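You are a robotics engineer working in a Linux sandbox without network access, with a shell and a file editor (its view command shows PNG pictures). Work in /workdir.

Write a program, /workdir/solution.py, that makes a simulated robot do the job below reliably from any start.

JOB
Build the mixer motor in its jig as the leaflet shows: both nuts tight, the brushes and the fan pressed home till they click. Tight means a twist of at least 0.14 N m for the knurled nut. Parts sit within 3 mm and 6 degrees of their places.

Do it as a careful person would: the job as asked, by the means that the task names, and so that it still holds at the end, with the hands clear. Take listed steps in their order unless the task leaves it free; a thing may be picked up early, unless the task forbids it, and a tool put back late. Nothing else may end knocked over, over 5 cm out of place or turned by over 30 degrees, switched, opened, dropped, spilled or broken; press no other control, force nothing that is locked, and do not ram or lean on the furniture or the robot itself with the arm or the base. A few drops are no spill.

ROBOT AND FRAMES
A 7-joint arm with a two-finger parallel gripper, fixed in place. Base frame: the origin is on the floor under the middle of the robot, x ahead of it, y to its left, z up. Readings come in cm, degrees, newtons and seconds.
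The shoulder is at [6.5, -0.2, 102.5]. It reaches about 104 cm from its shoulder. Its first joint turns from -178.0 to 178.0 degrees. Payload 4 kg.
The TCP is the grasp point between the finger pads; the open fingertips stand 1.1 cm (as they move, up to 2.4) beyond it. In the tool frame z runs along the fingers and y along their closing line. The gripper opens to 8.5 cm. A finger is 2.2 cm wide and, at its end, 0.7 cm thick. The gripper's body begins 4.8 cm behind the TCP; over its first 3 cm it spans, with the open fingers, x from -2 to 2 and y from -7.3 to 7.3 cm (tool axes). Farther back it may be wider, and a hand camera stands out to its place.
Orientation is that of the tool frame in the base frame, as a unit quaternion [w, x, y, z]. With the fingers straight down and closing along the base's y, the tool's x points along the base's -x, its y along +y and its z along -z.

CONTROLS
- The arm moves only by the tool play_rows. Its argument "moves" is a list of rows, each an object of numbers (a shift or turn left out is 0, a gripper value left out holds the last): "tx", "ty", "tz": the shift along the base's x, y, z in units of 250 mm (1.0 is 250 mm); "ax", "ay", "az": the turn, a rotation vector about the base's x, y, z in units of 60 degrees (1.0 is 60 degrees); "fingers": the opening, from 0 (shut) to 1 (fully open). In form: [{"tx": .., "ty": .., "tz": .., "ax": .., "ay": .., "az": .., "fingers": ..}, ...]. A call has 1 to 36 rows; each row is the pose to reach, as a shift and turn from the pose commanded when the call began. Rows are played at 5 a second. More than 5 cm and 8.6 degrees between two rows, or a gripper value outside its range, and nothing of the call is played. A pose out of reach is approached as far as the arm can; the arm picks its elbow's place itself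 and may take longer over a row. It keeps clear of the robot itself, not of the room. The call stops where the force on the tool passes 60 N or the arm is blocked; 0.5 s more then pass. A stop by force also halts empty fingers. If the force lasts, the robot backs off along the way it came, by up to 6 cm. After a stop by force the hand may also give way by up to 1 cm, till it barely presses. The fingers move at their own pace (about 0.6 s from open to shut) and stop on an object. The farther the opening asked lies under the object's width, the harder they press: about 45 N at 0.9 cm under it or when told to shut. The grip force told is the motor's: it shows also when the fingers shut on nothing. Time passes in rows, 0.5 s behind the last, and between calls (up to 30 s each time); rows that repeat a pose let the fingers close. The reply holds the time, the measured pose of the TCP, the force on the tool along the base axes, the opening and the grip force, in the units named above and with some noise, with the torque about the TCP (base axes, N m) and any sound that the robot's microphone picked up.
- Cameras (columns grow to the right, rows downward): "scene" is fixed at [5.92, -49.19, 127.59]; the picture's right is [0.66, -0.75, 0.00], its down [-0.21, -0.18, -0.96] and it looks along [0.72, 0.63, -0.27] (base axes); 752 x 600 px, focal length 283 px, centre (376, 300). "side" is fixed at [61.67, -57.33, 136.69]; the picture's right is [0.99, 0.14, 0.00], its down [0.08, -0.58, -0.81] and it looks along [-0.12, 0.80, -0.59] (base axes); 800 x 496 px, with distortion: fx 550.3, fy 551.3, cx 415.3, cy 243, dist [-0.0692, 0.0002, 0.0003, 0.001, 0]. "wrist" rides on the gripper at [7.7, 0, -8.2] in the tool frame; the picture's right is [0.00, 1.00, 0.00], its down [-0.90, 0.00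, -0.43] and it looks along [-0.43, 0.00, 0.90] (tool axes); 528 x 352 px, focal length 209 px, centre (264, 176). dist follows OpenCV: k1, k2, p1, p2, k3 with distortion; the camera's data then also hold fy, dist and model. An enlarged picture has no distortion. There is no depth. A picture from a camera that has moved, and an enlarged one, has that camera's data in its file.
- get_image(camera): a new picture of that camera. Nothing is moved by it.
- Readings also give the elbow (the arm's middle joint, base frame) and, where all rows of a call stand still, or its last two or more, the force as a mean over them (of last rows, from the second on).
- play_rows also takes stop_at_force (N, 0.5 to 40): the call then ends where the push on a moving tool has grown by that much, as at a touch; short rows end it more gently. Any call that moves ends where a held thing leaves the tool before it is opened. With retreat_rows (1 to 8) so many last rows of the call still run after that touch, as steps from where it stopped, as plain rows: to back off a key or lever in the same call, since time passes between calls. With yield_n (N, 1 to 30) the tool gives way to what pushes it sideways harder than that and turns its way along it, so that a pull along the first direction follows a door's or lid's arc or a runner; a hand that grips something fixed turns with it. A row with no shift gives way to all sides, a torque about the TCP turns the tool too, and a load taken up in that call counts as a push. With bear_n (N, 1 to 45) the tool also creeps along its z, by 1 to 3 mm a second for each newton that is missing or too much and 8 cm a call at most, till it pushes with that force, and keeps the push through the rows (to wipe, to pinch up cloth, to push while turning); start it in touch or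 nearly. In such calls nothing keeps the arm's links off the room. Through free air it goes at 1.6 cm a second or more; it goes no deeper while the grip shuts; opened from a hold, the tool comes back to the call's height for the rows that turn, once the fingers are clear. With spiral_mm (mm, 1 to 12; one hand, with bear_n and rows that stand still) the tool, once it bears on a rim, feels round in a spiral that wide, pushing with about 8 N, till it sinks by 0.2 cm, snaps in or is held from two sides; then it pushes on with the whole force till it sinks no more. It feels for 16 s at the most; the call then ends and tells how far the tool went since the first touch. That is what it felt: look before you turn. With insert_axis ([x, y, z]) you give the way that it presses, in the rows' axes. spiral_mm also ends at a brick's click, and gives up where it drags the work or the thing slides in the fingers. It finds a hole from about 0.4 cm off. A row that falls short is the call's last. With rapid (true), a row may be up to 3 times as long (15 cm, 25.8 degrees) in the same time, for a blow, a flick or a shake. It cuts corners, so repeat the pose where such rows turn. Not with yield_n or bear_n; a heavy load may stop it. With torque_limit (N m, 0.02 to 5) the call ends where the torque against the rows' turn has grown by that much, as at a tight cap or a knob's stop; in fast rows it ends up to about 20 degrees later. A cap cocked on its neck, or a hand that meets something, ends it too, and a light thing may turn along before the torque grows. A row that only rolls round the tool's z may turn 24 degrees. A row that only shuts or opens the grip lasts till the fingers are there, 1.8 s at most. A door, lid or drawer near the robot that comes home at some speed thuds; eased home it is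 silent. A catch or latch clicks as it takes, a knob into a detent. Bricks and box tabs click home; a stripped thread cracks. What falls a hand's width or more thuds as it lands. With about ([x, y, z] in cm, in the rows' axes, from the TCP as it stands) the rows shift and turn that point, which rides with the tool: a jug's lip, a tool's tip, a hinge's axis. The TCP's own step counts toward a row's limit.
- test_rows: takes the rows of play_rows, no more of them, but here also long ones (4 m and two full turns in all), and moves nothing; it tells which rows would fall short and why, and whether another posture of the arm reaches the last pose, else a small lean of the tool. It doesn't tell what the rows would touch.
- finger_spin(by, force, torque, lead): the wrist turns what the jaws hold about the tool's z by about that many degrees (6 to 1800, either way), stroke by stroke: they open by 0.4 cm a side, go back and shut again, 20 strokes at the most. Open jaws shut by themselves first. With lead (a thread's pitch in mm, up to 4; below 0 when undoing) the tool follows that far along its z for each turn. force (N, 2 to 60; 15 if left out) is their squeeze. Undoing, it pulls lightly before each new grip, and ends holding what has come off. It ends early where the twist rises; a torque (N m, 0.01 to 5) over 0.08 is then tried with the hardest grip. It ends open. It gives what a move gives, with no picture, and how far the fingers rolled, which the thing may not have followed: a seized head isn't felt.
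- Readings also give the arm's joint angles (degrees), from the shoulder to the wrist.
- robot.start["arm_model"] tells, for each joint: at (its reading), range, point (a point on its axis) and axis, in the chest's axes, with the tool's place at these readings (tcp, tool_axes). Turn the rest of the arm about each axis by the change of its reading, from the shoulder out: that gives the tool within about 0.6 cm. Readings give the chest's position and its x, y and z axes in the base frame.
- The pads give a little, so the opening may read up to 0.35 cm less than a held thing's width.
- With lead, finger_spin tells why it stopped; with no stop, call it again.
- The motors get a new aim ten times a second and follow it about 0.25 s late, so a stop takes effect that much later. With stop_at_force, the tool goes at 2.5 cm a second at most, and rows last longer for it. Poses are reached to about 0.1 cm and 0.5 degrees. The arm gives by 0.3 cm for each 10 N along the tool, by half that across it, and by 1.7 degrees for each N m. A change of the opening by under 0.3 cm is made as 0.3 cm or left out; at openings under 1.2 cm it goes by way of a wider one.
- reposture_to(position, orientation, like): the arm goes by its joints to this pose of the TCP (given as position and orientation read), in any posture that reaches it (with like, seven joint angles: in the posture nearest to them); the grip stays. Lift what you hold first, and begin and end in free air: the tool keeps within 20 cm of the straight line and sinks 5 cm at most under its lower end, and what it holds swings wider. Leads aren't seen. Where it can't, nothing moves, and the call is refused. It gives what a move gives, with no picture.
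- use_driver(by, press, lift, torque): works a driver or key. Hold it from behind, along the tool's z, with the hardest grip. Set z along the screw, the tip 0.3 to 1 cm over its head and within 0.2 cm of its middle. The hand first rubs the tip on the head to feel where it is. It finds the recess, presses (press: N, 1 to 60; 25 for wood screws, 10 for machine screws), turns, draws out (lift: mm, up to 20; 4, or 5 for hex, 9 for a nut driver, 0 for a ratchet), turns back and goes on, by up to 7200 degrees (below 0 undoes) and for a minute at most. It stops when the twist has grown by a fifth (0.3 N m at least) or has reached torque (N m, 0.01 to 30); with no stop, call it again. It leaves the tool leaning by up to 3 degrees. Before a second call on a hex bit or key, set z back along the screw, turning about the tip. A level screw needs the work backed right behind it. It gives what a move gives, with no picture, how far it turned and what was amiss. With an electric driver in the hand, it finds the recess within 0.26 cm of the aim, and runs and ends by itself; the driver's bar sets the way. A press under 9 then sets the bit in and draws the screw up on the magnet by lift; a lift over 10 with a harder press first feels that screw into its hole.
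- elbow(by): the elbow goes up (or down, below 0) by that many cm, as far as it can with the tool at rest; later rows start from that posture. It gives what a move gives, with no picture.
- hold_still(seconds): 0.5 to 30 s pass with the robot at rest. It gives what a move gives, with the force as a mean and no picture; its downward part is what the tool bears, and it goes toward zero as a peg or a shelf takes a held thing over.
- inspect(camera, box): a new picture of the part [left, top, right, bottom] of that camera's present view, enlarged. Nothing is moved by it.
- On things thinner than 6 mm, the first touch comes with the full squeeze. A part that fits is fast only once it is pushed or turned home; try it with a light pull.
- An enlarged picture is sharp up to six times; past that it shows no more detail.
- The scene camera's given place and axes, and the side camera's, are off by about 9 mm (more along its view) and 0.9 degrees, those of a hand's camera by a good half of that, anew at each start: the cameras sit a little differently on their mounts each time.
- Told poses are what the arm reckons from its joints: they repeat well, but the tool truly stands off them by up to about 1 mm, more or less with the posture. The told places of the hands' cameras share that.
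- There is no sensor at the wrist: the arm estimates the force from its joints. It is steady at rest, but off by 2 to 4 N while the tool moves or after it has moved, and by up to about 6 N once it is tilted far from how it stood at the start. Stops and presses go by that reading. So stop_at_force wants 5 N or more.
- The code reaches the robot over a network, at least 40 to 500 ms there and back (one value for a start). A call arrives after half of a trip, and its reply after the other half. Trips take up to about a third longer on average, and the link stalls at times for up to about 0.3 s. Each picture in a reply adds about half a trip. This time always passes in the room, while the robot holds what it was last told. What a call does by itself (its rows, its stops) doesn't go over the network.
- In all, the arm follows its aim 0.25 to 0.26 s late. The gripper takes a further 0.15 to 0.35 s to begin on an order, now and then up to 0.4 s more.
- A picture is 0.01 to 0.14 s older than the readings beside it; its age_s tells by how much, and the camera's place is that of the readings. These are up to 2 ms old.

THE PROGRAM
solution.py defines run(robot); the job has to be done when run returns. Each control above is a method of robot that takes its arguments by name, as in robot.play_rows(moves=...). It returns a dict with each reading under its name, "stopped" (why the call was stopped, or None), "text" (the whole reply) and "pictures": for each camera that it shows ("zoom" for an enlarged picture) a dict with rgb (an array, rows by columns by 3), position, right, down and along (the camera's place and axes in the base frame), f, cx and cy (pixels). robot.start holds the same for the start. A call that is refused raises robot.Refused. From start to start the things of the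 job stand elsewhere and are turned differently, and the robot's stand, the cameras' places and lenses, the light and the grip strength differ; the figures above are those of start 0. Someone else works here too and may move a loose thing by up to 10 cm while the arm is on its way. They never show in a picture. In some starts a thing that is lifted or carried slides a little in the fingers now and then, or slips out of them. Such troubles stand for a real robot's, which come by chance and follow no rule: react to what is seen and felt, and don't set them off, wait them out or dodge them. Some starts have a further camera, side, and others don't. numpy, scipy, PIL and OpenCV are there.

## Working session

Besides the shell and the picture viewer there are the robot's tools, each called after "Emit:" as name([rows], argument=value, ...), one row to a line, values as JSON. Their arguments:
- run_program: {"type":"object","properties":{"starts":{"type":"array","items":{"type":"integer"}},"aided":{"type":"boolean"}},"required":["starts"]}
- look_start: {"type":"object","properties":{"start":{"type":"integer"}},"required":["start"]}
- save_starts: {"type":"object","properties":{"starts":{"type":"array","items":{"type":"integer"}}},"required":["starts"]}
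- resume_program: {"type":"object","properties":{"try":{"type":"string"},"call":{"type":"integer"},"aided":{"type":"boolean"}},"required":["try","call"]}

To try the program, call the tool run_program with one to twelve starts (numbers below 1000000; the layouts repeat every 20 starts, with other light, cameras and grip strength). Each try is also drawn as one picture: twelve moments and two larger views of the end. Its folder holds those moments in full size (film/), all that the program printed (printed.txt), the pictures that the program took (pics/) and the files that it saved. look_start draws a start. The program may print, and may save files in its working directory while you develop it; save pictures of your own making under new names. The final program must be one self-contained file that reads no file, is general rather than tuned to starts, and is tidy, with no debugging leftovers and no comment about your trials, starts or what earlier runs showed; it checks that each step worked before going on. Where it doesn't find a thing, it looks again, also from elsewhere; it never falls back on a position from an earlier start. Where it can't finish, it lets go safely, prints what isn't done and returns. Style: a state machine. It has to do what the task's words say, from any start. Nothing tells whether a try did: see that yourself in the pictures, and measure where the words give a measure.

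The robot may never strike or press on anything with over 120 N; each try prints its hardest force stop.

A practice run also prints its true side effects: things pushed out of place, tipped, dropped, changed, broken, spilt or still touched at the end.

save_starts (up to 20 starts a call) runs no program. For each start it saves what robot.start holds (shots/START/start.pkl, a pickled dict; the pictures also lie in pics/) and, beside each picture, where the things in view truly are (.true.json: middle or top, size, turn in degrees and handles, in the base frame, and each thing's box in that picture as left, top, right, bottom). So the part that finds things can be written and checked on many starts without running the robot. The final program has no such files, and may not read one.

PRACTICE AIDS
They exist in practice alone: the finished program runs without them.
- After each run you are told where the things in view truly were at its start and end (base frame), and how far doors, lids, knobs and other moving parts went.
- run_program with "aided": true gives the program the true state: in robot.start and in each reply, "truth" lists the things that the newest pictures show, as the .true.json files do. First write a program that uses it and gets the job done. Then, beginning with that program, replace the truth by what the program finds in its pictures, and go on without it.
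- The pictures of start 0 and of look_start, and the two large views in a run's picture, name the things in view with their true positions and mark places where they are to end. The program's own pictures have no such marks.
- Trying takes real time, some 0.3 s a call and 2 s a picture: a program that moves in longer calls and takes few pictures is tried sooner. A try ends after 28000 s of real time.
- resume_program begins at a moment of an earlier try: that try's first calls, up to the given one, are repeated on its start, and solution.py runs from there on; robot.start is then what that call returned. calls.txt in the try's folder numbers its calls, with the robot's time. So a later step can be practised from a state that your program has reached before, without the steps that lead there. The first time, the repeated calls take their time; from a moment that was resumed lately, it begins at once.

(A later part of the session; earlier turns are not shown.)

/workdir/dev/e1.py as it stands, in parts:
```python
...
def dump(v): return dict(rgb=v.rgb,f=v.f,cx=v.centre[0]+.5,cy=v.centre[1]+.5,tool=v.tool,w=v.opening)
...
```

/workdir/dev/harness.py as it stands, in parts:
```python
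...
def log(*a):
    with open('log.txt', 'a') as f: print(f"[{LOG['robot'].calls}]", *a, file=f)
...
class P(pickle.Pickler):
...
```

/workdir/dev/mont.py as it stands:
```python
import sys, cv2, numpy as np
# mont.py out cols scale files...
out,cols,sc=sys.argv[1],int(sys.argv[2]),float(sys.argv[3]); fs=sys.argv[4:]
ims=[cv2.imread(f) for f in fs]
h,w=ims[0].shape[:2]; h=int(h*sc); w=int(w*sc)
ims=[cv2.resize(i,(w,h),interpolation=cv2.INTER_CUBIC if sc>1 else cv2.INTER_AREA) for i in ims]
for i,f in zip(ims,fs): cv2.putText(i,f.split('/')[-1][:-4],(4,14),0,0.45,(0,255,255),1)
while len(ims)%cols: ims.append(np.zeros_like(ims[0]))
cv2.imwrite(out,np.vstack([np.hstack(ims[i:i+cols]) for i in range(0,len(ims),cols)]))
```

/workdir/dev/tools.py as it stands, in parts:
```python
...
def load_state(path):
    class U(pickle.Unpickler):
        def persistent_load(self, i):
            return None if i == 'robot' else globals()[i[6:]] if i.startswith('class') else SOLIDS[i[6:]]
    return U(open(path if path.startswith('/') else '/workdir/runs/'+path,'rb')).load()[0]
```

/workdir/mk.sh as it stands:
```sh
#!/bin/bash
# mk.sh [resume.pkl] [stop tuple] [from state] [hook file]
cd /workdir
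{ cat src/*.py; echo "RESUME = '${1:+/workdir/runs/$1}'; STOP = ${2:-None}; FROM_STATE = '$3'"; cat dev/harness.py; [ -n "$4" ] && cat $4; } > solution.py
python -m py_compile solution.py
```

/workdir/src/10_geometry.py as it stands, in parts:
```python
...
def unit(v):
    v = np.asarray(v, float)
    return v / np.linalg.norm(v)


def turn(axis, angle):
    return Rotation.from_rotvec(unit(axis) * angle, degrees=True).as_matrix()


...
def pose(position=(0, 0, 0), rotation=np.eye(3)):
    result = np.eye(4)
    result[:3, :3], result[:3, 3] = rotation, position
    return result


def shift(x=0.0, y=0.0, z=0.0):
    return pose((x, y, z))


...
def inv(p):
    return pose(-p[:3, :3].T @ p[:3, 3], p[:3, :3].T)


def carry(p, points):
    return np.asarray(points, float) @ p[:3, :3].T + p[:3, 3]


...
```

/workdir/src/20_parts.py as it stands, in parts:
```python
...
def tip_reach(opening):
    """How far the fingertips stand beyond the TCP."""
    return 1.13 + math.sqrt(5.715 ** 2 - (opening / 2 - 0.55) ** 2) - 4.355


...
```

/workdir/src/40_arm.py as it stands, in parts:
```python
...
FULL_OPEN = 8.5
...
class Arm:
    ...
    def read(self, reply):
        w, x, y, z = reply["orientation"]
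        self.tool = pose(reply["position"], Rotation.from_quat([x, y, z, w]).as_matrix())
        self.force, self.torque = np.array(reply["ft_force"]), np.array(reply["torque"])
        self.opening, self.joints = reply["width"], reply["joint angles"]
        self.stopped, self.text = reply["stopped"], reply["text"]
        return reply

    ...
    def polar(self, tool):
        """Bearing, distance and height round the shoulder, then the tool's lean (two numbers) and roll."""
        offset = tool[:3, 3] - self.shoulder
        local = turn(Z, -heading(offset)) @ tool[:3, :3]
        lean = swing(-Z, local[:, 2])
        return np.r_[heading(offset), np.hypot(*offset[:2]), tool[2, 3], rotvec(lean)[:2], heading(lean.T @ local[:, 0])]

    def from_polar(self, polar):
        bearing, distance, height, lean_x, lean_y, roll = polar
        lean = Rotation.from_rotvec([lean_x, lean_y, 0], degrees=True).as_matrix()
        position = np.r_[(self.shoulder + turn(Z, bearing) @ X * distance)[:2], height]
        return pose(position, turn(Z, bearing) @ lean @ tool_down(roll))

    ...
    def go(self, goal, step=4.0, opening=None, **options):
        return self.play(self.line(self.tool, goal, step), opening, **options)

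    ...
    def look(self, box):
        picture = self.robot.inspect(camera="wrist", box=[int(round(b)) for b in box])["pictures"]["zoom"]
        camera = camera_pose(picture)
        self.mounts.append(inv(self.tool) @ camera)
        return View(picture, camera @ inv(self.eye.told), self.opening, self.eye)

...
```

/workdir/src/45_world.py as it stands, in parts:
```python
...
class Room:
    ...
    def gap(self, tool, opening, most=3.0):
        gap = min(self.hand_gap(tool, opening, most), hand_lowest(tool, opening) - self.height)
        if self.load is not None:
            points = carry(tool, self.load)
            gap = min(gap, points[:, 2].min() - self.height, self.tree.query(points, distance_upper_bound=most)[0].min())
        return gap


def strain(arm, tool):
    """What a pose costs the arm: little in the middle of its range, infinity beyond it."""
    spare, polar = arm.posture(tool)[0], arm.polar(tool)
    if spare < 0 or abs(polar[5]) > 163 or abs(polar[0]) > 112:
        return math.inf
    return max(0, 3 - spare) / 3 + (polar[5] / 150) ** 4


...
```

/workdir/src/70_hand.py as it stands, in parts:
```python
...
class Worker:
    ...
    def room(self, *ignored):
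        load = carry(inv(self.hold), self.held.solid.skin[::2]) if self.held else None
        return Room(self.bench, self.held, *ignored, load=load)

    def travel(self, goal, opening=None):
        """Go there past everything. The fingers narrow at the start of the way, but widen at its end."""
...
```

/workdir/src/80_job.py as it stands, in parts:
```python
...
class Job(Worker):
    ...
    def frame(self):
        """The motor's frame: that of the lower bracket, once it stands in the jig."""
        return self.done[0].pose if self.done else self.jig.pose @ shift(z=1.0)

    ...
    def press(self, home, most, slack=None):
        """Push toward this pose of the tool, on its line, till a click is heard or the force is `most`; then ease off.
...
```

```bash
cd /workdir && ./lg 026 "pre-grasp\|in hand" 400
```

```text
[341] anchor x=[ 0.04 -0.08 -0.01 -0.    0.   -0.  ] share=0.60
[346] aimed errs=[0.07 0.03 0.11 0.09 0.03]
[349] inserted short=2.99 force=[-0.8 -2.4  0.4] off=[-0.    0.04  2.99] sound=[]
[349] push short=2.99 off=[ 0.   -0.04 -0.  ] force=[-0.8 -2.4  0.4] sound=[]
[350] push short=3.01 off=[ 0.1  -0.02 -0.  ] force=[-0.4 -1.6  3.3] sound=[]
[351] push short=2.99 off=[-0.03  0.02  0.  ] force=[-1.9 -2.   8.1] sound=[]
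[352] push short=2.99 off=[-0.08  0.    0.  ] force=[-1.2 -1.9 10.8] sound=[]
[353] push short=2.97 off=[-0.02 -0.06 -0.  ] force=[-1.3 -2.5 12.2] sound=[]
[354] == seat upper bearing t=38
[360] push short=3.01 off=[-0.03 -0.05 -0.  ] force=[ 0.3 -2.2  0.3] sound=[]
[361] push short=3.02 off=[ 0.03 -0.02 -0.  ] force=[ 0.6 -1.6  2.4] sound=[]
[362] push short=3.01 off=[-0.03 -0.02 -0.  ] force=[ 0.8 -1.7  7. ] sound=[]
[363] push short=3.00 off=[-0.08 -0.03  0.  ] force=[ 0.8 -2.   9.9] sound=[]
[364] push short=3.00 off=[-0.07 -0.02  0.  ] force=[ 0.3 -1.5 14.6] sound=[]
[365] push short=2.99 off=[ 0.01 -0.06 -0.  ] force=[ 1.1 -1.  18.4] sound=[]
[366] push short=2.96 off=[-0.04 -0.11 -0.  ] force=[ 0.7 -1.2 22.8] sound=[]
[367] push short=2.88 off=[-0.02 -0.12 -0.  ] force=[ 0.8 -1.1 24.9] sound=[]
[368] push short=2.63 off=[-0.    0.02  0.  ] force=[ 1.1 -1.8 24.9] sound=[]
[369] push short=2.16 off=[-0.03  0.    0.  ] force=[ 2.3 -2.3 26.3] sound=[]
[370] push short=1.53 off=[0.01 0.   0.  ] force=[ 2.  -1.3 26.5] sound=[]
[371] push short=0.99 off=[-0.01 -0.04 -0.  ] force=[ 0.3 -1.2 26.7] sound=[]
[372] push short=0.78 off=[0.02 0.02 0.  ] force=[ 0.4 -1.6 26.2] sound=[]
[373] push short=0.50 off=[ 0.02 -0.01 -0.  ] force=[-0.2 -0.3 26.1] sound=[]
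[374] push short=0.26 off=[-0. -0. -0.] force=[-0.1 -0.6 25.3] sound=[]
[375] push short=0.20 off=[ 0.01 -0.01 -0.  ] force=[-0.3 -0.7 28.7] sound=[]
[376] push short=0.20 off=[-0.05 -0.02 -0.  ] force=[-0.9 -0.9 33. ] sound=[]
[377] push short=0.19 off=[-0.07 -0.02  0.  ] force=[-1.1 -1.5 36.1] sound=[]
[378] push short=0.19 off=[-0.03 -0.01  0.  ] force=[-1.5 -2.4 40.9] sound=[]
[379] push short=0.17 off=[-0.05 -0.04 -0.  ] force=[-1.1 -2.6 41.2] sound=[]
[380] push short=0.17 off=[-0.04  0.02  0.  ] force=[-2.  -3.3 42.7] sound=[]
[381] push short=0.17 off=[0.03 0.05 0.  ] force=[-1.8 -3.1 43. ] sound=[]
[382] push short=0.17 off=[ 0.01 -0.01 -0.  ] force=[-2.  -3.2 42.2] sound=[]
[383] push short=0.17 off=[ 0.04 -0.09 -0.  ] force=[-1.9 -2.9 42.5] sound=[]
[384] push short=0.18 off=[ 0.04 -0.1  -0.  ] force=[-1.7 -1.9 42.6] sound=[]
[385] push short=0.18 off=[-0.01 -0.08 -0.  ] force=[-1.7 -0.9 41.1] sound=[]
[386] push short=0.17 off=[-0.05 -0.    0.  ] force=[-1.4 -1.4 42.7] sound=[]
[387] push short=0.16 off=[-0.1  0.1  0. ] force=[-0.9 -1.8 42.8] sound=[]
[388] push short=0.18 off=[-0.02  0.1   0.  ] force=[-0.4 -2.3 41.1] sound=[]
[389] push short=0.17 off=[0.12 0.08 0.  ] force=[-0.9 -3.5 42.2] sound=[]
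[390] push short=0.20 off=[ 0.09  0.04 -0.  ] force=[-2.3 -3.5 42.5] sound=[]
[391] push short=0.19 off=[ 0.07 -0.1  -0.  ] force=[-2.8 -2.9 42. ] sound=[]
[392] push short=0.20 off=[-0.03 -0.11 -0.  ] force=[-3.  -1.2 41.9] sound=[]
[393] push short=0.17 off=[-0.1  -0.14 -0.  ] force=[-2.7 -0.3 42.4] sound=[]
[394] push short=0.16 off=[-0.09 -0.06 -0.  ] force=[-1.4  0.3 42.9] sound=[]
[395] seated off=[-0.2  -0.13  0.2 ]
[401] anchor x=[ 0.02 -0.09 -0.01  0.03  0.   -0.13] share=0.49
[401] anchor x=[ 0.03 -0.09 -0.01 -0.02  0.01 -0.14] share=0.55
[402] verified bearing share 0.78 at [49.8  25.12 88.93] moved [ 0.05 -0.02  0.27] rot [ 0.11  0.77 -0.  ] TRUE [49.9, 25.0, 88.9] tilt 0 local=[ 0.02  0.05 15.52] tilt=0.79
[402] == locate nut t=186
[407] located nut share 0.58 at [ 48.34 -12.77  72.8 ] moved [0.04 0.13 0.  ] rot [-0.  0.  0.] TRUE [48.3, -12.9, 72.8] tilt 0 score=0.66
[407] grasp cost=0.25 pitch=0 hold=[0.   0.   3.28] polar=[-16.8   44.21  75.28  -0.     0.    15.  ]
[414] closed width=2.01 want=1.90 force=[-2.  -2.2  2. ] err=[ 0.06  0.02 -0.09]
[417] placing cost=0.00 drop=0.30 polar=[25.98 48.67 91.49  0.1  -0.16 37.55]
[420] anchor x=[ 0.06 -0.07  0.   -0.   -0.   -0.  ] share=0.56
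[426] aimed errs=[0.04 0.06 0.06 0.09 0.06 0.12]
[429] inserted short=0.56 force=[-1.4 -2.7 -1.6] off=[ 0.05 -0.08  0.56] sound=[]
[429] == nut nut t=226
[430] spun short=0.18 width=2.96 text=14, 0.11]
width: 2.96
grip_force: 0.0
joint angles: [45.4, 33.3, 31.6, 90.0, -19.1, 62.7, -125.8]
elbow: [22.79, 16.2, 137.5]
chest position: [-0.01, -0.0, 102.48]
chest axes: [[1.0, 0.0, 0.0], [0.0, 1.0, 0.0], [0.0, 0.0, 1.0]]
fingers rolled: 900.0
strokes: 6
[431] spun short=-0.11 width=3.04 text=19, 0.06]
width: 3.04
grip_force: 0.0
joint angles: [55.1, 37.3, 49.2, 91.3, -31.0, 65.8, -175.2]
elbow: [21.4, 20.78, 135.7]
chest position: [-0.01, -0.0, 102.48]
chest axes: [[1.0, 0.0, 0.0], [0.0, 1.0, 0.0], [0.0, 0.0, 1.0]]
fingers rolled: 780.0
strokes: 5
[432] spun short=-0.25 width=2.92 text=.4, 19.0, 91.1, -12.8, 59.4, -86.5]
elbow: [23.99, 12.91, 138.3]
chest position: [-0.01, -0.0, 102.48]
chest axes: [[1.0, 0.0, 0.0], [0.0, 1.0, 0.0], [0.0, 0.0, 1.0]]
fingers rolled: 476.0
strokes: 5
stopped: the twist at the wrist rose to the torque asked for
[439] anchor x=[-0.01  0.03  0.01 -0.02  0.    0.25] share=0.52
[439] anchor x=[-0.02 -0.02 -0.01  0.01  0.01 -0.03] share=0.60
[440] verified nut share 0.73 at [49.75 21.18 89.06] moved [ 0.04 -0.06 -0.05] rot [-0.71 -1.37 -0.  ] TRUE [49.8, 21.1, 89.0] tilt 0 local=[ 3.97  0.06 15.2 ] tilt=1.53
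[440] == locate nut t=746
```

```bash
cd /workdir && sed -n '426,441p' runs/026_start0/calls.txt; python - <<'EOF'
import cv2,glob
im=cv2.imread('runs/004_start0/panel12.png'); print(im.shape)
a=cv2.resize(im[200:352,200:420],None,fx=3.4,fy=3.4,interpolation=cv2.INTER_CUBIC)
b=cv2.imread('runs/026_start0/n0402_verified.jpg')[:, :528]
b=cv2.resize(b,None,fx=a.shape[0]/352,fy=a.shape[0]/352)
import numpy as np
cv2.imwrite('/tmp/m1.png',np.hstack([a,b[:a.shape[0]]]))
EOF
python dev/mont.py /tmp/m2.png 2 1.2 runs/004_start0/panel{13,14}.png
```

```text
426 698.6 s play_rows
427 701.3 s play_rows
428 702.6 s play_rows
429 703.9 s play_rows
430 766.3 s finger_spin
431 825.9 s finger_spin
432 877.2 s finger_spin
433 878.6 s play_rows
434 880.3 s play_rows
435 882.2 s play_rows
436 883.7 s play_rows
437 883.9 s inspect
438 888.9 s play_rows
439 889.1 s inspect
440 890.8 s hold_still
(352, 528, 3)
```

View /tmp/m1.png

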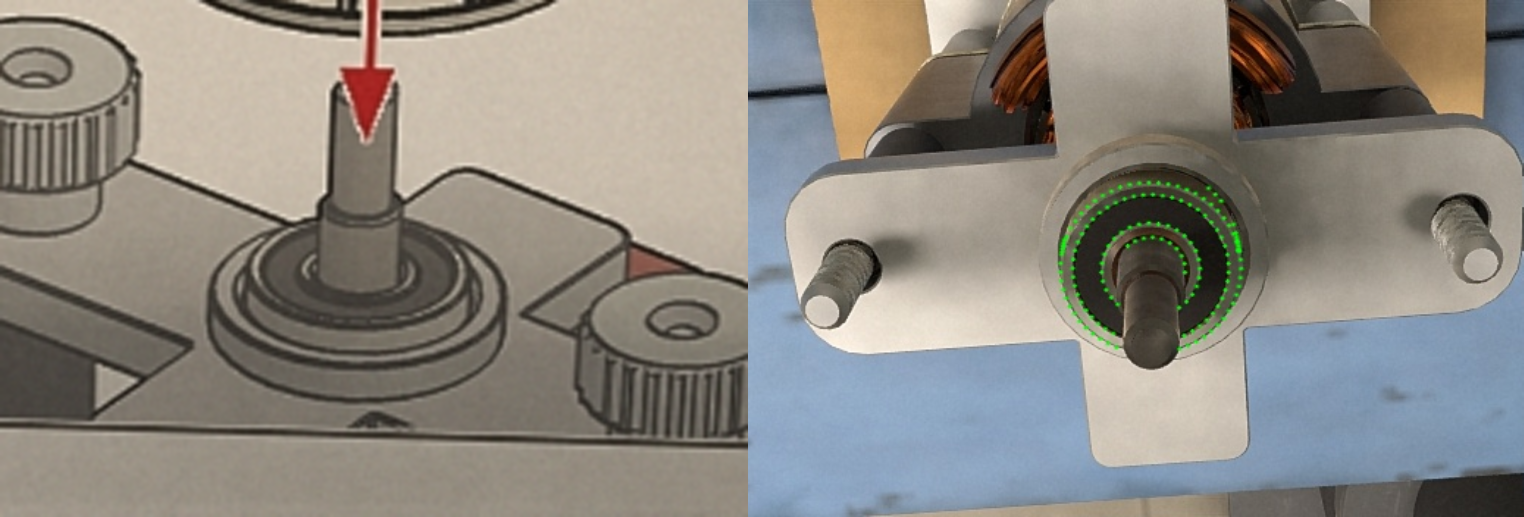

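View /tmp/m2.png

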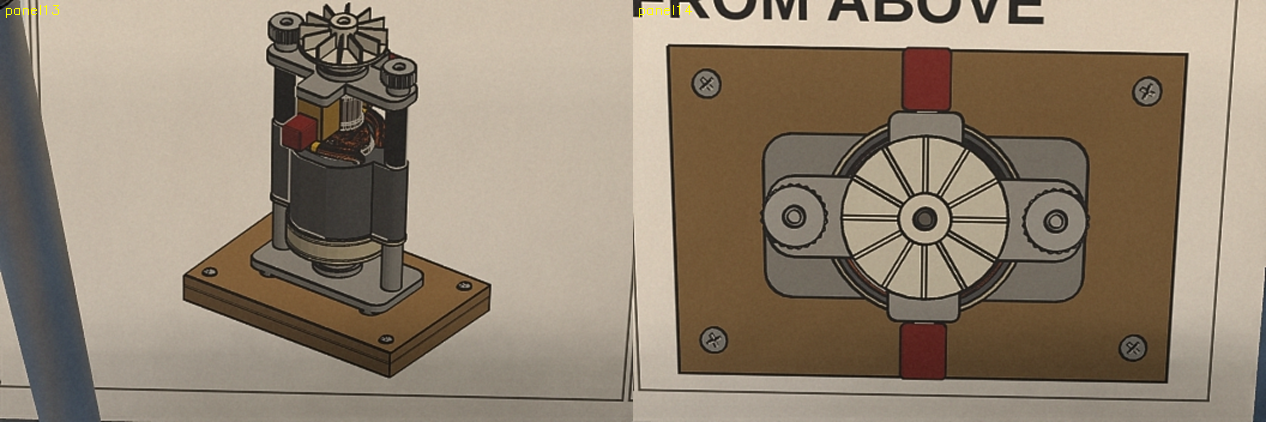

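```bash
cd /workdir && python - <<'EOF'
import cv2,numpy as np
ims=[]
for n,(x0,y0,x1,y1) in (('13',(140,180,420,330)),('02',(100,130,380,280)),('04',(100,180,380,330)),('07',(100,30,380,180))):
    im=cv2.imread(f'runs/004_start0/panel{n}.png')
    ims.append(cv2.resize(im[y0:y1,x0:x1],None,fx=2.7,fy=2.7,interpolation=cv2.INTER_CUBIC))
cv2.imwrite('/tmp/m1.png',np.vstack([np.hstack(ims[:2]),np.hstack(ims[2:])]))
EOF
head -c 1800 truth_all.txt; ls runs/004_start0 runs/003_start0/pics
```

```text
0 [25.29, 38.34, 101.41] [0.0, -0.001, 1.0, 0.0] [0.01, 0.01, 102.47] [62.9, 18.2, -0.3, 90.4, 0.1, 71.4, 116.9] {'scene': (283, (600, 752), [6.0, -49.0, 128.0], False), 'wrist': (209, (352, 528), [18.0, 38.0, 110.0], False), 'side': (550, (496, 800), [62.0, -57.0, 137.0], True)}
     air baffle [43.6, 53.8, 72.8] [9.2, 6.1, 1.7] 18.0 0 [72.0, 73.7] 
     carbon brush [62.4, -4.5, 72.7] [1.4, 1.4, 3.4] -75.0 90 [72.0, 73.4] 
     carbon brush [65.5, 6.0, 72.7] [1.4, 1.4, 3.4] -93.0 90 [72.0, 73.4] 
     cooling fan [57.1, -10.6, 72.8] [5.0, 5.0, 1.6] 50.0 0 [72.0, 73.6] 
     drilled block [55.8, 55.0, 73.2] [8.0, 8.0, 2.4] -90.0 0 [72.0, 74.4] 
     field coil [53.5, 39.3, 75.6] [9.2, 5.5, 7.2] -100.0 0 [72.0, 79.2] 
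     knurled nut [48.3, -12.9, 72.8] [2.0, 2.0, 1.6] 24.0 0 [72.0, 73.6] 
     knurled nut [77.9, -7.8, 72.8] [2.0, 2.0, 1.6] -47.0 0 [72.0, 73.6] 
     lower bracket [65.4, 28.6, 80.3] [9.6, 5.0, 16.7] -40.0 0 [72.0, 88.7] 
     mixer armature [45.2, 65.8, 73.8] [3.6, 3.6, 17.7] 61.0 90 [72.0, 75.6] 
     sealed bearing [48.4, 0.5, 73.7] [2.2, 2.2, 0.7] -92.0 0 [73.4, 74.1] 
     sealed bearing [48.6, 6.5, 73.7] [2.2, 2.2, 0.7] -92.0 0 [73.4, 74.1] 
     spacer sleeve [57.8, 27.0, 74.1] [1.2, 1.2, 4.2] -179.0 0 [72.0, 76.2] 
     spacer sleeve [65.8, 19.4, 74.1] [1.2, 1.2, 4.2] -167.0 0 [72.0, 76.2] 
     upper bracket [41.6, 28.5, 73.7] [9.4, 6.4, 3.5] -44.0 0 [72.0, 75.5] 
1 [16.13, 43.07, 104.96] [0.0, 0.0, 1.0, 0.0] [-0.01, 0.0, 102.48] [73.5, 18.8, -4.4, 83.1, 1.5, 78.2, 102.1] {'scene': (824, (600, 752), [50.0, -57.0, 137.0], False), 'wrist': (209, (352, 528), [9.0, 43.0, 113.0], False), 'side': (653, (496, 800), [39.0, -43.0, 205.0], True)}
     air baffle [2.7, 63.8, 72.8] [9.2, 6.1, 1.7] -28.0 0 [72.0, 73.7] 
     carbon brush [60.2, 29.2, 72.7] runs/003_start0/pics:
003_wrist.png
006_zoom.png

runs/004_start0:
calls.txt
film.png
panel01.png
panel02.png
panel03.png
panel04.png
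panel05.png
panel06.png
panel07.png
panel08.png
panel09.png
panel10.png
panel11.png
panel12.png
panel13.png
panel14.png
printed.txt
solution.py
```

View /tmp/m1.png

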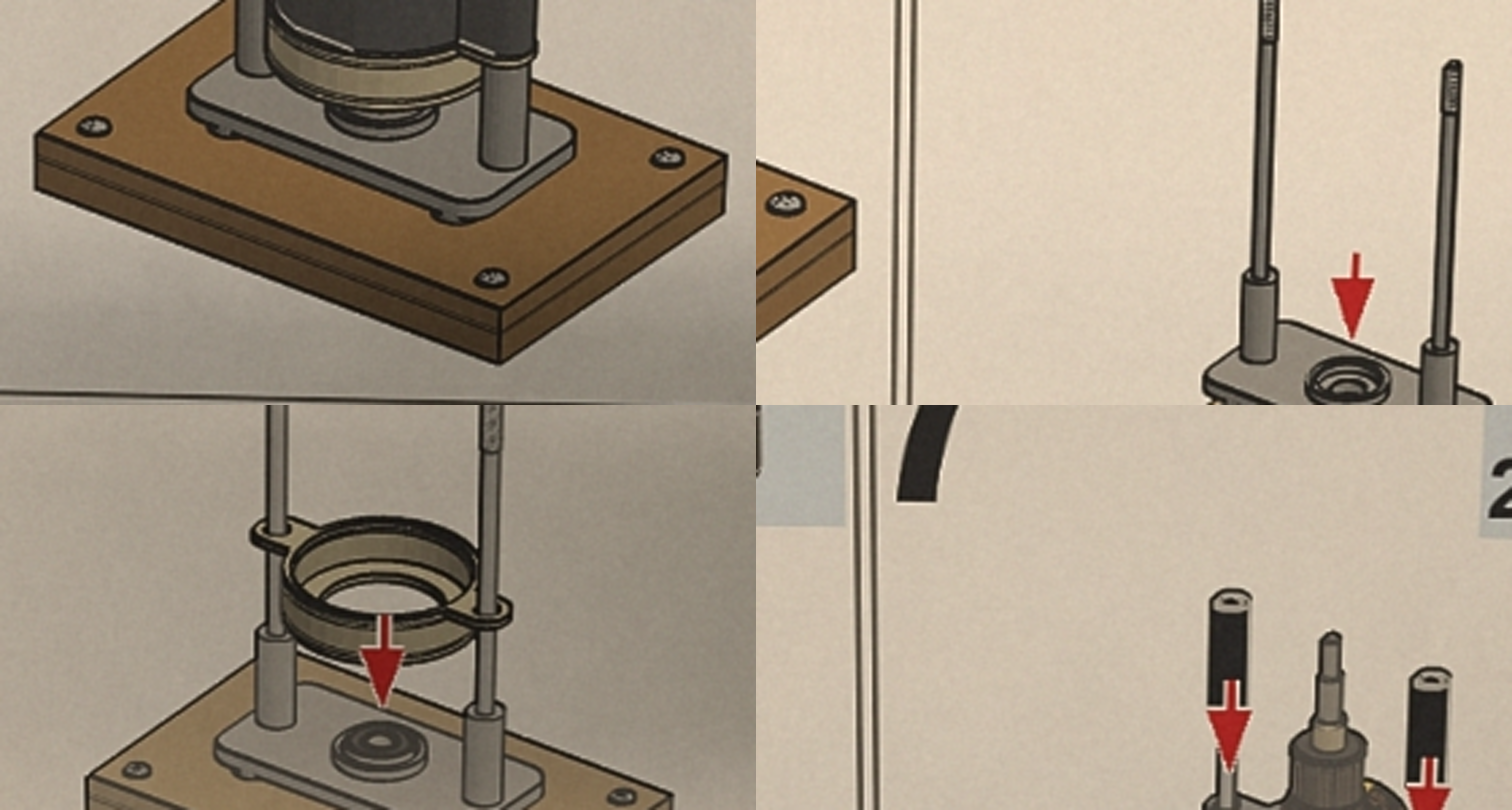

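```bash
cd /workdir && cat > dev/h_t.py <<'EOF'
def level_view(job, z, azimuth, dist=19, dip=0):
    d = turn(Z, azimuth) @ turn(Y, dip) @ X
    target = job.frame[:3, 3] + z * Z
    right = unit(np.cross(Z, d)); down = np.cross(d, right)
    cam = pose(target - d * dist, np.column_stack([right, down, d]))
    job.travel(cam @ inv(job.arm.eye.mount), FULL_OPEN)
    return target
def hook(job, state):
    arm = job.arm; out = []
    for z, dip, boxes in ((2.2, 8, ((176, 110, 352, 228), (220, 150, 308, 209))), (5.3, 0, ((176, 110, 352, 228),)), (10.5, 0, ((176, 110, 352, 228),)), (15.3, 0, ((176, 110, 352, 228),))):
        try:
            level_view(job, z, 40, 19, dip)
        except Trouble as e:
            log('trouble', e); continue
        for b in boxes: out.append(arm.look(b))
    with open('views.pkl', 'wb') as f: P(f).dump((out, None))
    for i, v in enumerate(out):
        im = v.rgb.copy()
        cv2.imwrite(f'v{i}.png', im[::-1, ::-1, ::-1])
    return None
EOF
ls runs/026_start0/s04*; ./mk.sh 026_start0/s0402_9_locate.pkl None "" dev/h_t.py
```

```text
runs/026_start0/s0402_9_locate.pkl
runs/026_start0/s0407_9_pick.pkl
runs/026_start0/s0416_9_bring.pkl
runs/026_start0/s0418_9_insert.pkl
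runs/026_start0/s0429_9_nut.pkl
runs/026_start0/s0432_9_release.pkl
runs/026_start0/s0434_9_verify.pkl
runs/026_start0/s0440_10_locate.pkl
```

Emit:
resume_program(try="runs/026_start0", call=402, aided=true)

```text
start 0: the program ran to its end; ended at 664 s after 0 calls; force stops 0; side effects: none; picture: runs/027_start0/film.png
truly, at the start (base frame, cm): lower bracket middle [65.4, 28.6, 80.3], turned -40.0 degrees; sealed bearing middle [48.6, 6.5, 73.7], turned -92.0 degrees; mixer armature middle [45.2, 65.8, 73.8], turned 61.0 degrees; air baffle middle [43.6, 53.8, 72.8], turned 18.0 degrees; field coil middle [53.5, 39.3, 75.6], turned -100.0 degrees; upper bracket middle [41.6, 28.5, 73.7], turned -44.0 degrees; sealed bearing middle [48.4, 0.5, 73.7], turned -92.0 degrees; spacer sleeve middle [65.8, 19.4, 74.1], turned -167.0 degrees; spacer sleeve middle [57.8, 27.0, 74.1], turned -179.0 degrees; knurled nut middle [77.9, -7.8, 72.8], turned -47.0 degrees; carbon brush middle [65.5, 6.0, 72.7], turned -93.0 degrees; knurled nut middle [48.3, -12.9, 72.8], turned 24.0 degrees; carbon brush middle [62.4, -4.5, 72.7], turned -75.0 degrees; cooling fan middle [57.1, -10.6, 72.8], turned 50.0 degrees; drilled block middle [55.8, 55.0, 73.2], turned -90.0 degrees
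truly, at the end (base frame, cm): lower bracket middle [49.8, 25.0, 81.3], turned -90.0 degrees; mixer armature middle [49.9, 25.0, 82.7], turned 75.0 degrees; air baffle middle [49.8, 25.0, 77.5], turned 90.0 degrees; field coil middle [49.8, 25.0, 80.9], turned -90.0 degrees; upper bracket middle [49.9, 24.9, 86.9], turned -90.0 degrees; sealed bearing middle [49.9, 25.0, 88.9], turned -120.0 degrees; spacer sleeve middle [49.8, 21.1, 85.5], turned -150.0 degrees; knurled nut middle [77.9, -7.8, 72.8], turned -47.0 degrees; carbon brush middle [65.5, 6.0, 72.7], turned -93.0 degrees; knurled nut middle [48.3, -12.9, 72.8], turned 24.0 degrees; carbon brush middle [62.4, -4.5, 72.7], turned -75.0 degrees; cooling fan middle [57.1, -10.6, 72.8], turned 50.0 degrees; parts board middle [44.9, 0.6, 73.0], turned -91.0 degrees; drilled block middle [55.8, 55.0, 73.2], turned -90.0 degrees; leaflet middle [85.3, 25.1, 85.3], turned -91.0 degrees
done 9 None
```

```bash
cd /workdir && ./lg 027 "pre-grasp\|in hand" 400; python dev/mont.py /tmp/m1.png 3 1 runs/027_start0/v?.png
```

```text
[402] trouble no free way for the arm
[402] trouble no free way for the arm
[402] trouble no free way for the arm
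[402] trouble no free way for the arm[ WARN:0@0.010] global loadsave.cpp:275 findDecoder imread_('runs/027_start0/v?.png'): can't open/read file: check file path/integrity
Traceback (most recent call last):
  File "/workdir/dev/mont.py", line 5, in <module>
    h,w=ims[0].shape[:2]; h=int(h*sc); w=int(w*sc)
        ^^^^^^^^^^^^
AttributeError: 'NoneType' object has no attribute 'shape'
```

View /tmp/m1.png

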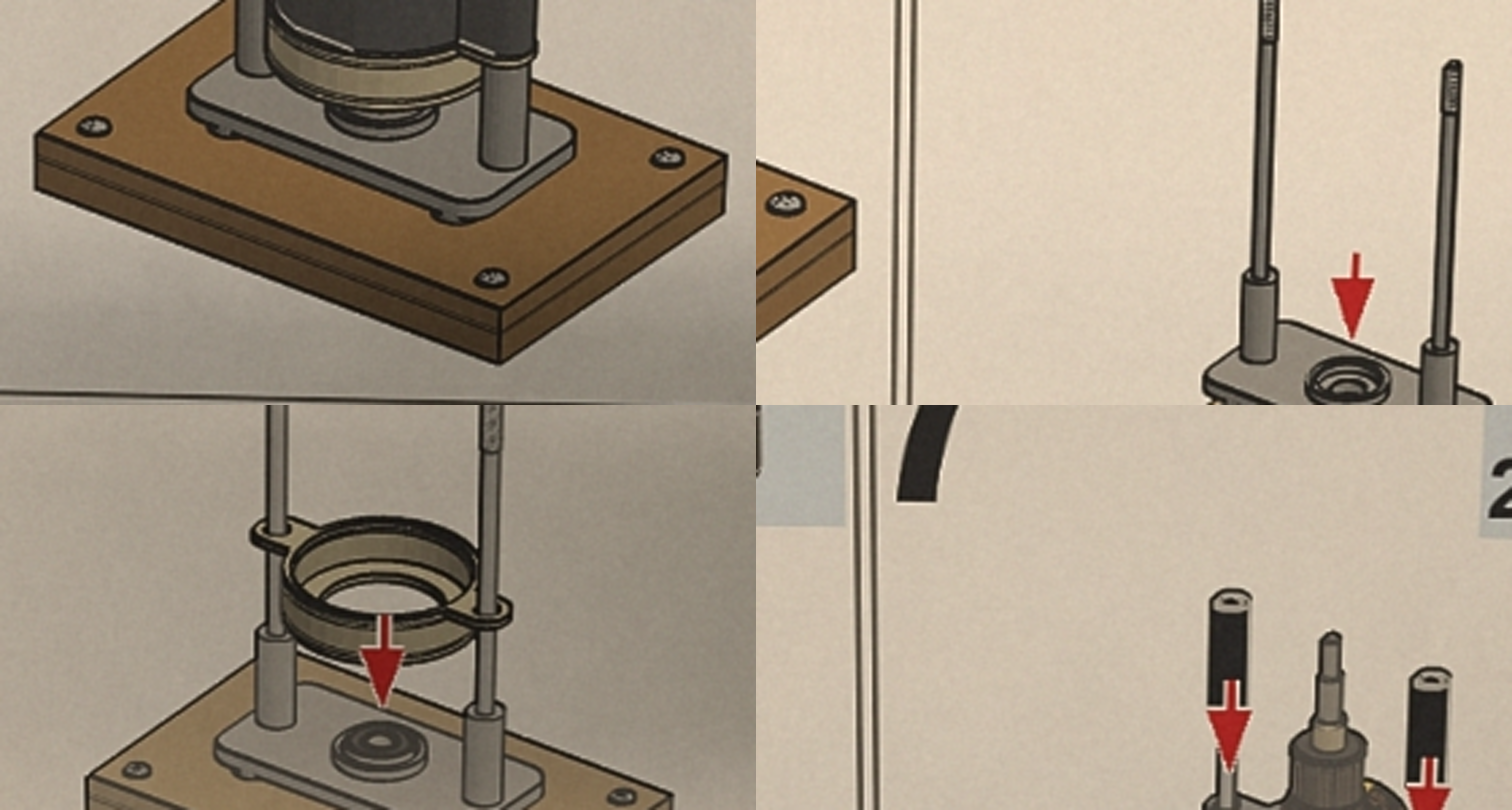

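```bash
cd /workdir && cat > /tmp/t.py <<'EOF'
exec(open('/workdir/dev/tools.py').read())
job=load_state('026_start0/s0402_9_locate.pkl'); arm=job.arm; room=job.room()
for z,dip in ((2.2,12),(5.3,8),(10.5,5),(15.3,5)):
  ok=[]
  for flip in (1,-1):
    for az in range(-60,140,15):
      for dist in (19,24):
        d = turn(Z, az) @ turn(Y, dip) @ X
        target = job.frame[:3, 3] + z * Z
        right = flip*unit(np.cross(Z, d)); down = np.cross(d, right)
        tool = pose(target - d * dist, np.column_stack([right, down, d])) @ inv(arm.eye.mount)
        if strain(arm,tool)<3 and room.gap(tool,8.5)>1.0: ok.append((flip,az,dist,round(strain(arm,tool),1)))
  print(z,ok)
EOF
python /tmp/t.py
```

```text
2.2 [(1, -60, 19, np.float64(0.1)), (1, -60, 24, np.float64(0.1)), (1, -45, 19, np.float64(0.2)), (1, -45, 24, np.float64(0.1)), (1, -30, 19, np.float64(0.3)), (1, -30, 24, np.float64(0.2)), (1, -15, 19, np.float64(0.5)), (1, -15, 24, np.float64(0.4)), (1, 60, 19, np.float64(1.4)), (1, 75, 19, np.float64(0.5)), (1, 75, 24, np.float64(0.4)), (1, 90, 19, np.float64(0.3)), (1, 90, 24, np.float64(0.2)), (1, 105, 19, np.float64(0.2)), (1, 105, 24, np.float64(0.1)), (1, 120, 19, np.float64(0.1)), (1, 120, 24, np.float64(0.1)), (1, 135, 19, np.float64(0.0)), (1, 135, 24, np.float64(0.6))]
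5.3 [(1, -60, 19, np.float64(0.1)), (1, -60, 24, np.float64(0.1)), (1, -45, 19, np.float64(0.2)), (1, -45, 24, np.float64(0.1)), (1, -30, 19, np.float64(0.3)), (1, -30, 24, np.float64(0.2)), (1, -15, 19, np.float64(0.5)), (1, -15, 24, np.float64(0.4)), (1, 60, 19, np.float64(1.6)), (1, 75, 19, np.float64(0.5)), (1, 75, 24, np.float64(0.4)), (1, 90, 19, np.float64(0.3)), (1, 90, 24, np.float64(0.2)), (1, 105, 19, np.float64(0.2)), (1, 105, 24, np.float64(0.1)), (1, 120, 19, np.float64(0.1)), (1, 120, 24, np.float64(0.1)), (1, 135, 19, np.float64(0.2))]
10.5 [(1, -60, 19, np.float64(0.1)), (1, -60, 24, np.float64(0.1)), (1, -45, 19, np.float64(0.2)), (1, -45, 24, np.float64(0.1)), (1, -30, 19, np.float64(0.3)), (1, -30, 24, np.float64(0.2)), (1, -15, 19, np.float64(0.5)), (1, -15, 24, np.float64(0.4)), (1, 60, 19, np.float64(1.8)), (1, 75, 19, np.float64(0.5)), (1, 75, 24, np.float64(0.4)), (1, 90, 19, np.float64(0.3)), (1, 90, 24, np.float64(0.2)), (1, 105, 19, np.float64(0.2)), (1, 105, 24, np.float64(0.1)), (1, 120, 19, np.float64(0.1)), (1, 120, 24, np.float64(0.1)), (1, 135, 19, np.float64(0.9))]
15.3 [(1, -60, 19, np.float64(0.1)), (1, -60, 24, np.float64(0.1)), (1, -45, 19, np.float64(0.2)), (1, -45, 24, np.float64(0.1)), (1, -30, 19, np.float64(0.3)), (1, -30, 24, np.float64(0.2)), (1, -15, 19, np.float64(0.5)), (1, -15, 24, np.float64(0.4)), (1, 60, 19, np.float64(1.6)), (1, 75, 19, np.float64(0.5)), (1, 75, 24, np.float64(0.4)), (1, 90, 19, np.float64(0.3)), (1, 90, 24, np.float64(0.2)), (1, 105, 19, np.float64(0.2)), (1, 105, 24, np.float64(0.1)), (1, 120, 19, np.float64(0.1)), (1, 120, 24, np.float64(0.1))]
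```

```bash
cd /workdir && sed -i 's/level_view(job, z, 40, 19, dip)/level_view(job, z, -35, 19, dip)/; s/(2.2, 8,/(2.2, 12,/; s/(5.3, 0,/(5.3, 8,/; s/(10.5, 0,/(10.5, 5,/; s/(15.3, 0,/(15.3, 5,/; s/((176, 110, 352, 228),)/((190, 127, 338, 225),)/g' dev/h_t.py && ./mk.sh 026_start0/s0402_9_locate.pkl None "" dev/h_t.py
```

```text
(no output)
```

Emit:
resume_program(try="runs/026_start0", call=402, aided=false)

```text
start 0: the program ran to its end; ended at 681 s after 10 calls; force stops 0; side effects: none; picture: runs/028_start0/film.png
truly, at the start (base frame, cm): lower bracket middle [65.4, 28.6, 80.3], turned -40.0 degrees; sealed bearing middle [48.6, 6.5, 73.7], turned -92.0 degrees; mixer armature middle [45.2, 65.8, 73.8], turned 61.0 degrees; air baffle middle [43.6, 53.8, 72.8], turned 18.0 degrees; field coil middle [53.5, 39.3, 75.6], turned -100.0 degrees; upper bracket middle [41.6, 28.5, 73.7], turned -44.0 degrees; sealed bearing middle [48.4, 0.5, 73.7], turned -92.0 degrees; spacer sleeve middle [65.8, 19.4, 74.1], turned -167.0 degrees; spacer sleeve middle [57.8, 27.0, 74.1], turned -179.0 degrees; knurled nut middle [77.9, -7.8, 72.8], turned -47.0 degrees; carbon brush middle [65.5, 6.0, 72.7], turned -93.0 degrees; knurled nut middle [48.3, -12.9, 72.8], turned 24.0 degrees; carbon brush middle [62.4, -4.5, 72.7], turned -75.0 degrees; cooling fan middle [57.1, -10.6, 72.8], turned 50.0 degrees; drilled block middle [55.8, 55.0, 73.2], turned -90.0 degrees
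truly, at the end (base frame, cm): lower bracket middle [49.8, 25.0, 81.3], turned -90.0 degrees; mixer armature middle [49.9, 25.0, 82.7], turned 75.0 degrees; air baffle middle [49.8, 25.0, 77.5], turned 90.0 degrees; field coil middle [49.8, 25.0, 80.9], turned -90.0 degrees; upper bracket middle [49.9, 24.9, 86.9], turned -90.0 degrees; sealed bearing middle [49.9, 25.0, 88.9], turned -120.0 degrees; spacer sleeve middle [49.8, 28.9, 85.5], turned -120.0 degrees; spacer sleeve middle [49.8, 21.1, 85.5], turned -150.0 degrees; knurled nut middle [77.9, -7.8, 72.8], turned -47.0 degrees; carbon brush middle [65.5, 6.0, 72.7], turned -93.0 degrees; knurled nut middle [48.3, -12.9, 72.8], turned 24.0 degrees; carbon brush middle [62.4, -4.5, 72.7], turned -75.0 degrees; cooling fan middle [57.1, -10.6, 72.8], turned 50.0 degrees; drilled block middle [55.8, 55.0, 73.2], turned -90.0 degrees; parts board middle [44.9, 0.6, 73.0], turned -91.0 degrees; leaflet middle [85.3, 25.1, 85.3], turned -91.0 degrees
done 9 None
```

```bash
cd /workdir && ./lg 028 "pre-grasp\|in hand" 400; python dev/mont.py /tmp/m1.png 3 1 runs/028_start0/v?.png
```

```text
grep: /workdir/runs/028_start0/log.txt: No such file or directory
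```

View /tmp/m1.png

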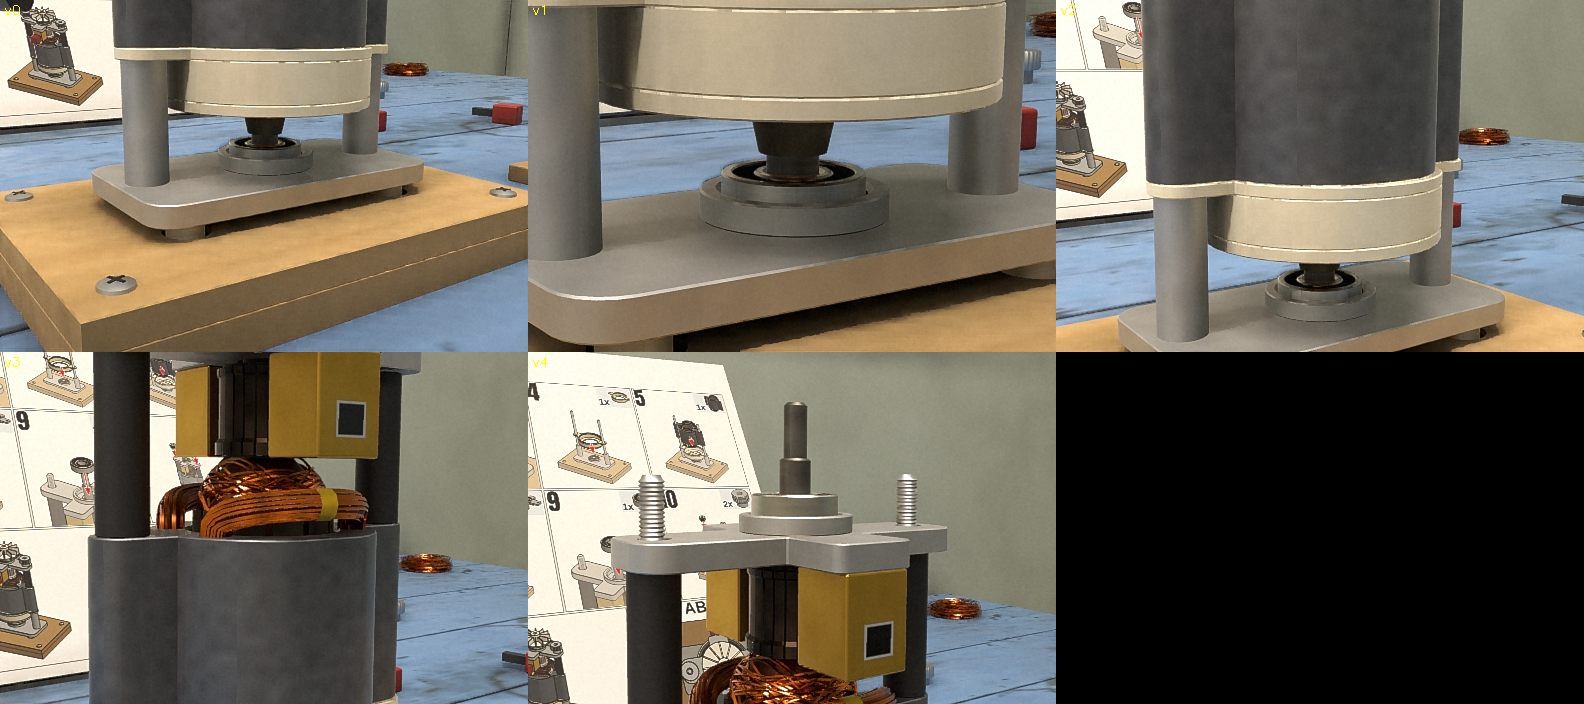

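```bash
cd /workdir && cat > dev/h_t.py <<'EOF'
def hook(job, state):
    arm = job.arm
    top = carry(job.done[4].pose, (0, 0, 17.7))
    rot = arm.from_polar([arm.polar(pose(top))[0], 1, 0, 0, 0, 0])[:3, :3]
    goal = pose(top - rot @ (0, 0, tip_reach(0)), rot)
    job.travel(shift(z=3) @ goal, 0.0)
    arm.go(shift(z=0.5) @ goal, 0.3)
    arm.go(shift(z=-0.2) @ goal, 0.1, stop_at_force=6)
    job.press(goal, 55)
    arm.go(shift(z=4) @ arm.tool, 0.8)
    return None
EOF
./mk.sh 026_start0/s0402_9_locate.pkl None "" dev/h_t.py; python - <<'EOF'
import cv2,numpy as np
ims=[]
for n,(x0,y0,x1,y1) in (('09',(130,150,330,330)),('08',(140,60,380,276)),('10',(130,80,290,224))):
    im=cv2.imread(f'runs/004_start0/panel{n}.png')[y0:y1,x0:x1]
    ims.append(cv2.resize(im,(520,468),interpolation=cv2.INTER_CUBIC))
cv2.imwrite('/tmp/m1.png',np.hstack(ims))
EOF
```

```text
(no output)
```

Emit:
resume_program(try="runs/026_start0", call=402)

```text
start 0: the program ran to its end; ended at 692 s after 19 calls; force stops 0; side effects: none; picture: runs/029_start0/film.png
truly, at the start (base frame, cm): lower bracket middle [65.4, 28.6, 80.3], turned -40.0 degrees; sealed bearing middle [48.6, 6.5, 73.7], turned -92.0 degrees; mixer armature middle [45.2, 65.8, 73.8], turned 61.0 degrees; air baffle middle [43.6, 53.8, 72.8], turned 18.0 degrees; field coil middle [53.5, 39.3, 75.6], turned -100.0 degrees; upper bracket middle [41.6, 28.5, 73.7], turned -44.0 degrees; sealed bearing middle [48.4, 0.5, 73.7], turned -92.0 degrees; spacer sleeve middle [65.8, 19.4, 74.1], turned -167.0 degrees; spacer sleeve middle [57.8, 27.0, 74.1], turned -179.0 degrees; knurled nut middle [77.9, -7.8, 72.8], turned -47.0 degrees; carbon brush middle [65.5, 6.0, 72.7], turned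 -93.0 degrees; knurled nut middle [48.3, -12.9, 72.8], turned 24.0 degrees; carbon brush middle [62.4, -4.5, 72.7], turned -75.0 degrees; cooling fan middle [57.1, -10.6, 72.8], turned 50.0 degrees; drilled block middle [55.8, 55.0, 73.2], turned -90.0 degrees
truly, at the end (base frame, cm): lower bracket middle [49.8, 25.0, 81.3], turned -90.0 degrees; mixer armature middle [49.8, 25.0, 82.6], turned 75.0 degrees; air baffle middle [49.8, 25.0, 77.5], turned 90.0 degrees; field coil middle [49.8, 25.0, 80.9], turned -90.0 degrees; upper bracket middle [49.9, 25.0, 86.9], turned -90.0 degrees; sealed bearing middle [49.9, 25.0, 88.9], turned -120.0 degrees; spacer sleeve middle [49.9, 28.9, 85.5], turned -120.0 degrees; spacer sleeve middle [49.9, 21.1, 85.5], turned -150.0 degrees; knurled nut middle [77.9, -7.8, 72.8], turned -47.0 degrees; carbon brush middle [65.5, 6.0, 72.7], turned -93.0 degrees; knurled nut middle [48.3, -12.9, 72.8], turned 24.0 degrees; carbon brush middle [62.4, -4.5, 72.7], turned -75.0 degrees; cooling fan middle [57.1, -10.6, 72.8], turned 50.0 degrees; parts board middle [44.9, 0.6, 73.0], turned -91.0 degrees; leaflet middle [85.3, 25.1, 85.3], turned -91.0 degrees; drilled block middle [55.8, 55.0, 73.2], turned -90.0 degrees
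done 9 None
```

```bash
cd /workdir && ./lg 029 "pre-grasp\|in hand" 400
```

```text
[405] push short=-0.14 off=[-0.04 -0.01  0.  ] force=[ 1.5 -3.3  2.1] sound=[]
[406] push short=-0.14 off=[-0.03  0.    0.  ] force=[ 1.5 -3.6  6.3] sound=[]
[407] push short=-0.14 off=[-0.05 -0.05 -0.  ] force=[ 1.5 -3.6 11.1] sound=[]
[408] push short=-0.14 off=[-0.04 -0.05 -0.  ] force=[ 1.1 -3.1 14.3] sound=[]
[409] push short=-0.15 off=[-0.04 -0.06 -0.  ] force=[ 1.  -3.3 17.5] sound=[]
[410] push short=-0.15 off=[-0.08  0.    0.  ] force=[ 1.5 -3.5 22.8] sound=[]
[411] push short=-0.15 off=[-0.07 -0.02  0.  ] force=[ 1.1 -3.9 26.2] sound=[]
[412] push short=-0.15 off=[-0.01 -0.05 -0.  ] force=[ 1.2 -3.9 31.6] sound=[]
[413] push short=-0.15 off=[ 0.02 -0.08 -0.  ] force=[ 0.6 -4.2 34.6] sound=[]
[414] push short=-0.15 off=[-0.07 -0.07 -0.  ] force=[ 0.  -4.3 40.3] sound=[]
[415] push short=-0.17 off=[-0.12  0.    0.  ] force=[ 0.1 -4.3 43.1] sound=[]
[416] push short=-0.17 off=[-0.1  -0.04  0.  ] force=[-0.3 -4.9 48.3] sound=[]
[417] push short=-0.16 off=[-0.04 -0.09 -0.  ] force=[-0.1 -4.2 50.9] sound=[]
[418] push short=-0.16 off=[-0.04 -0.06 -0.  ] force=[-0.1 -3.5 54.9] sound=[]
[419] push short=-0.16 off=[ 0.   -0.08 -0.  ] force=[ 0.1 -3.4 56.4] sound=[]
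```

View /tmp/m1.png

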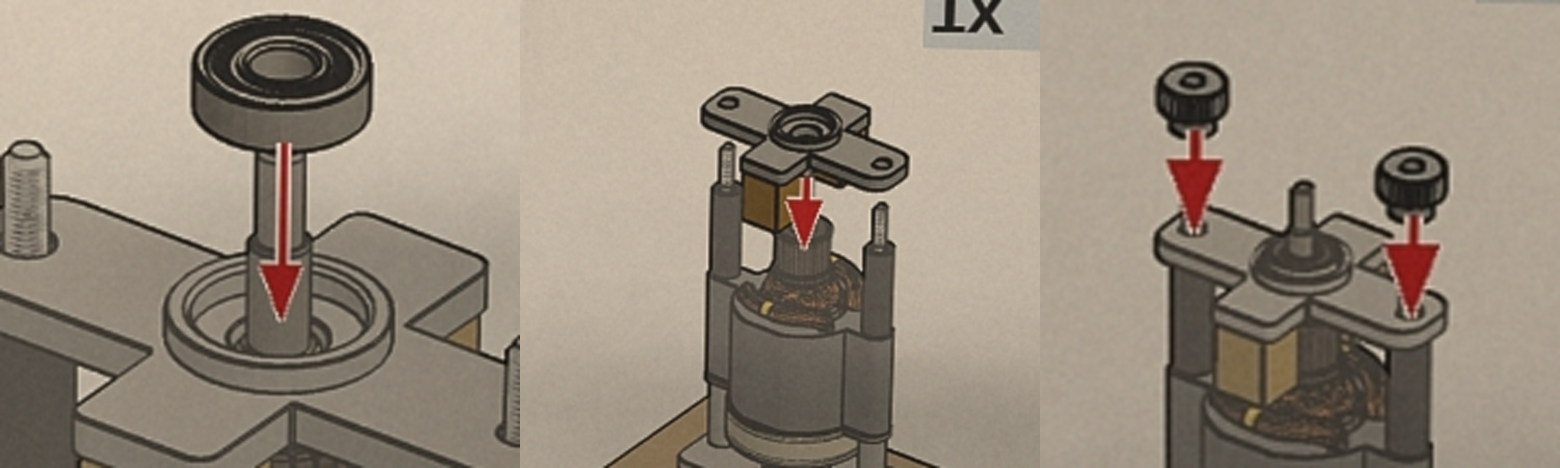

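```bash
cd /workdir && python dev/mont.py /tmp/m1.png 3 1 runs/005_start0/{jig0,jig1,arm0,arm1}.png runs/004_start0/panel0{1,2}.png
```

```text
(no output)
```

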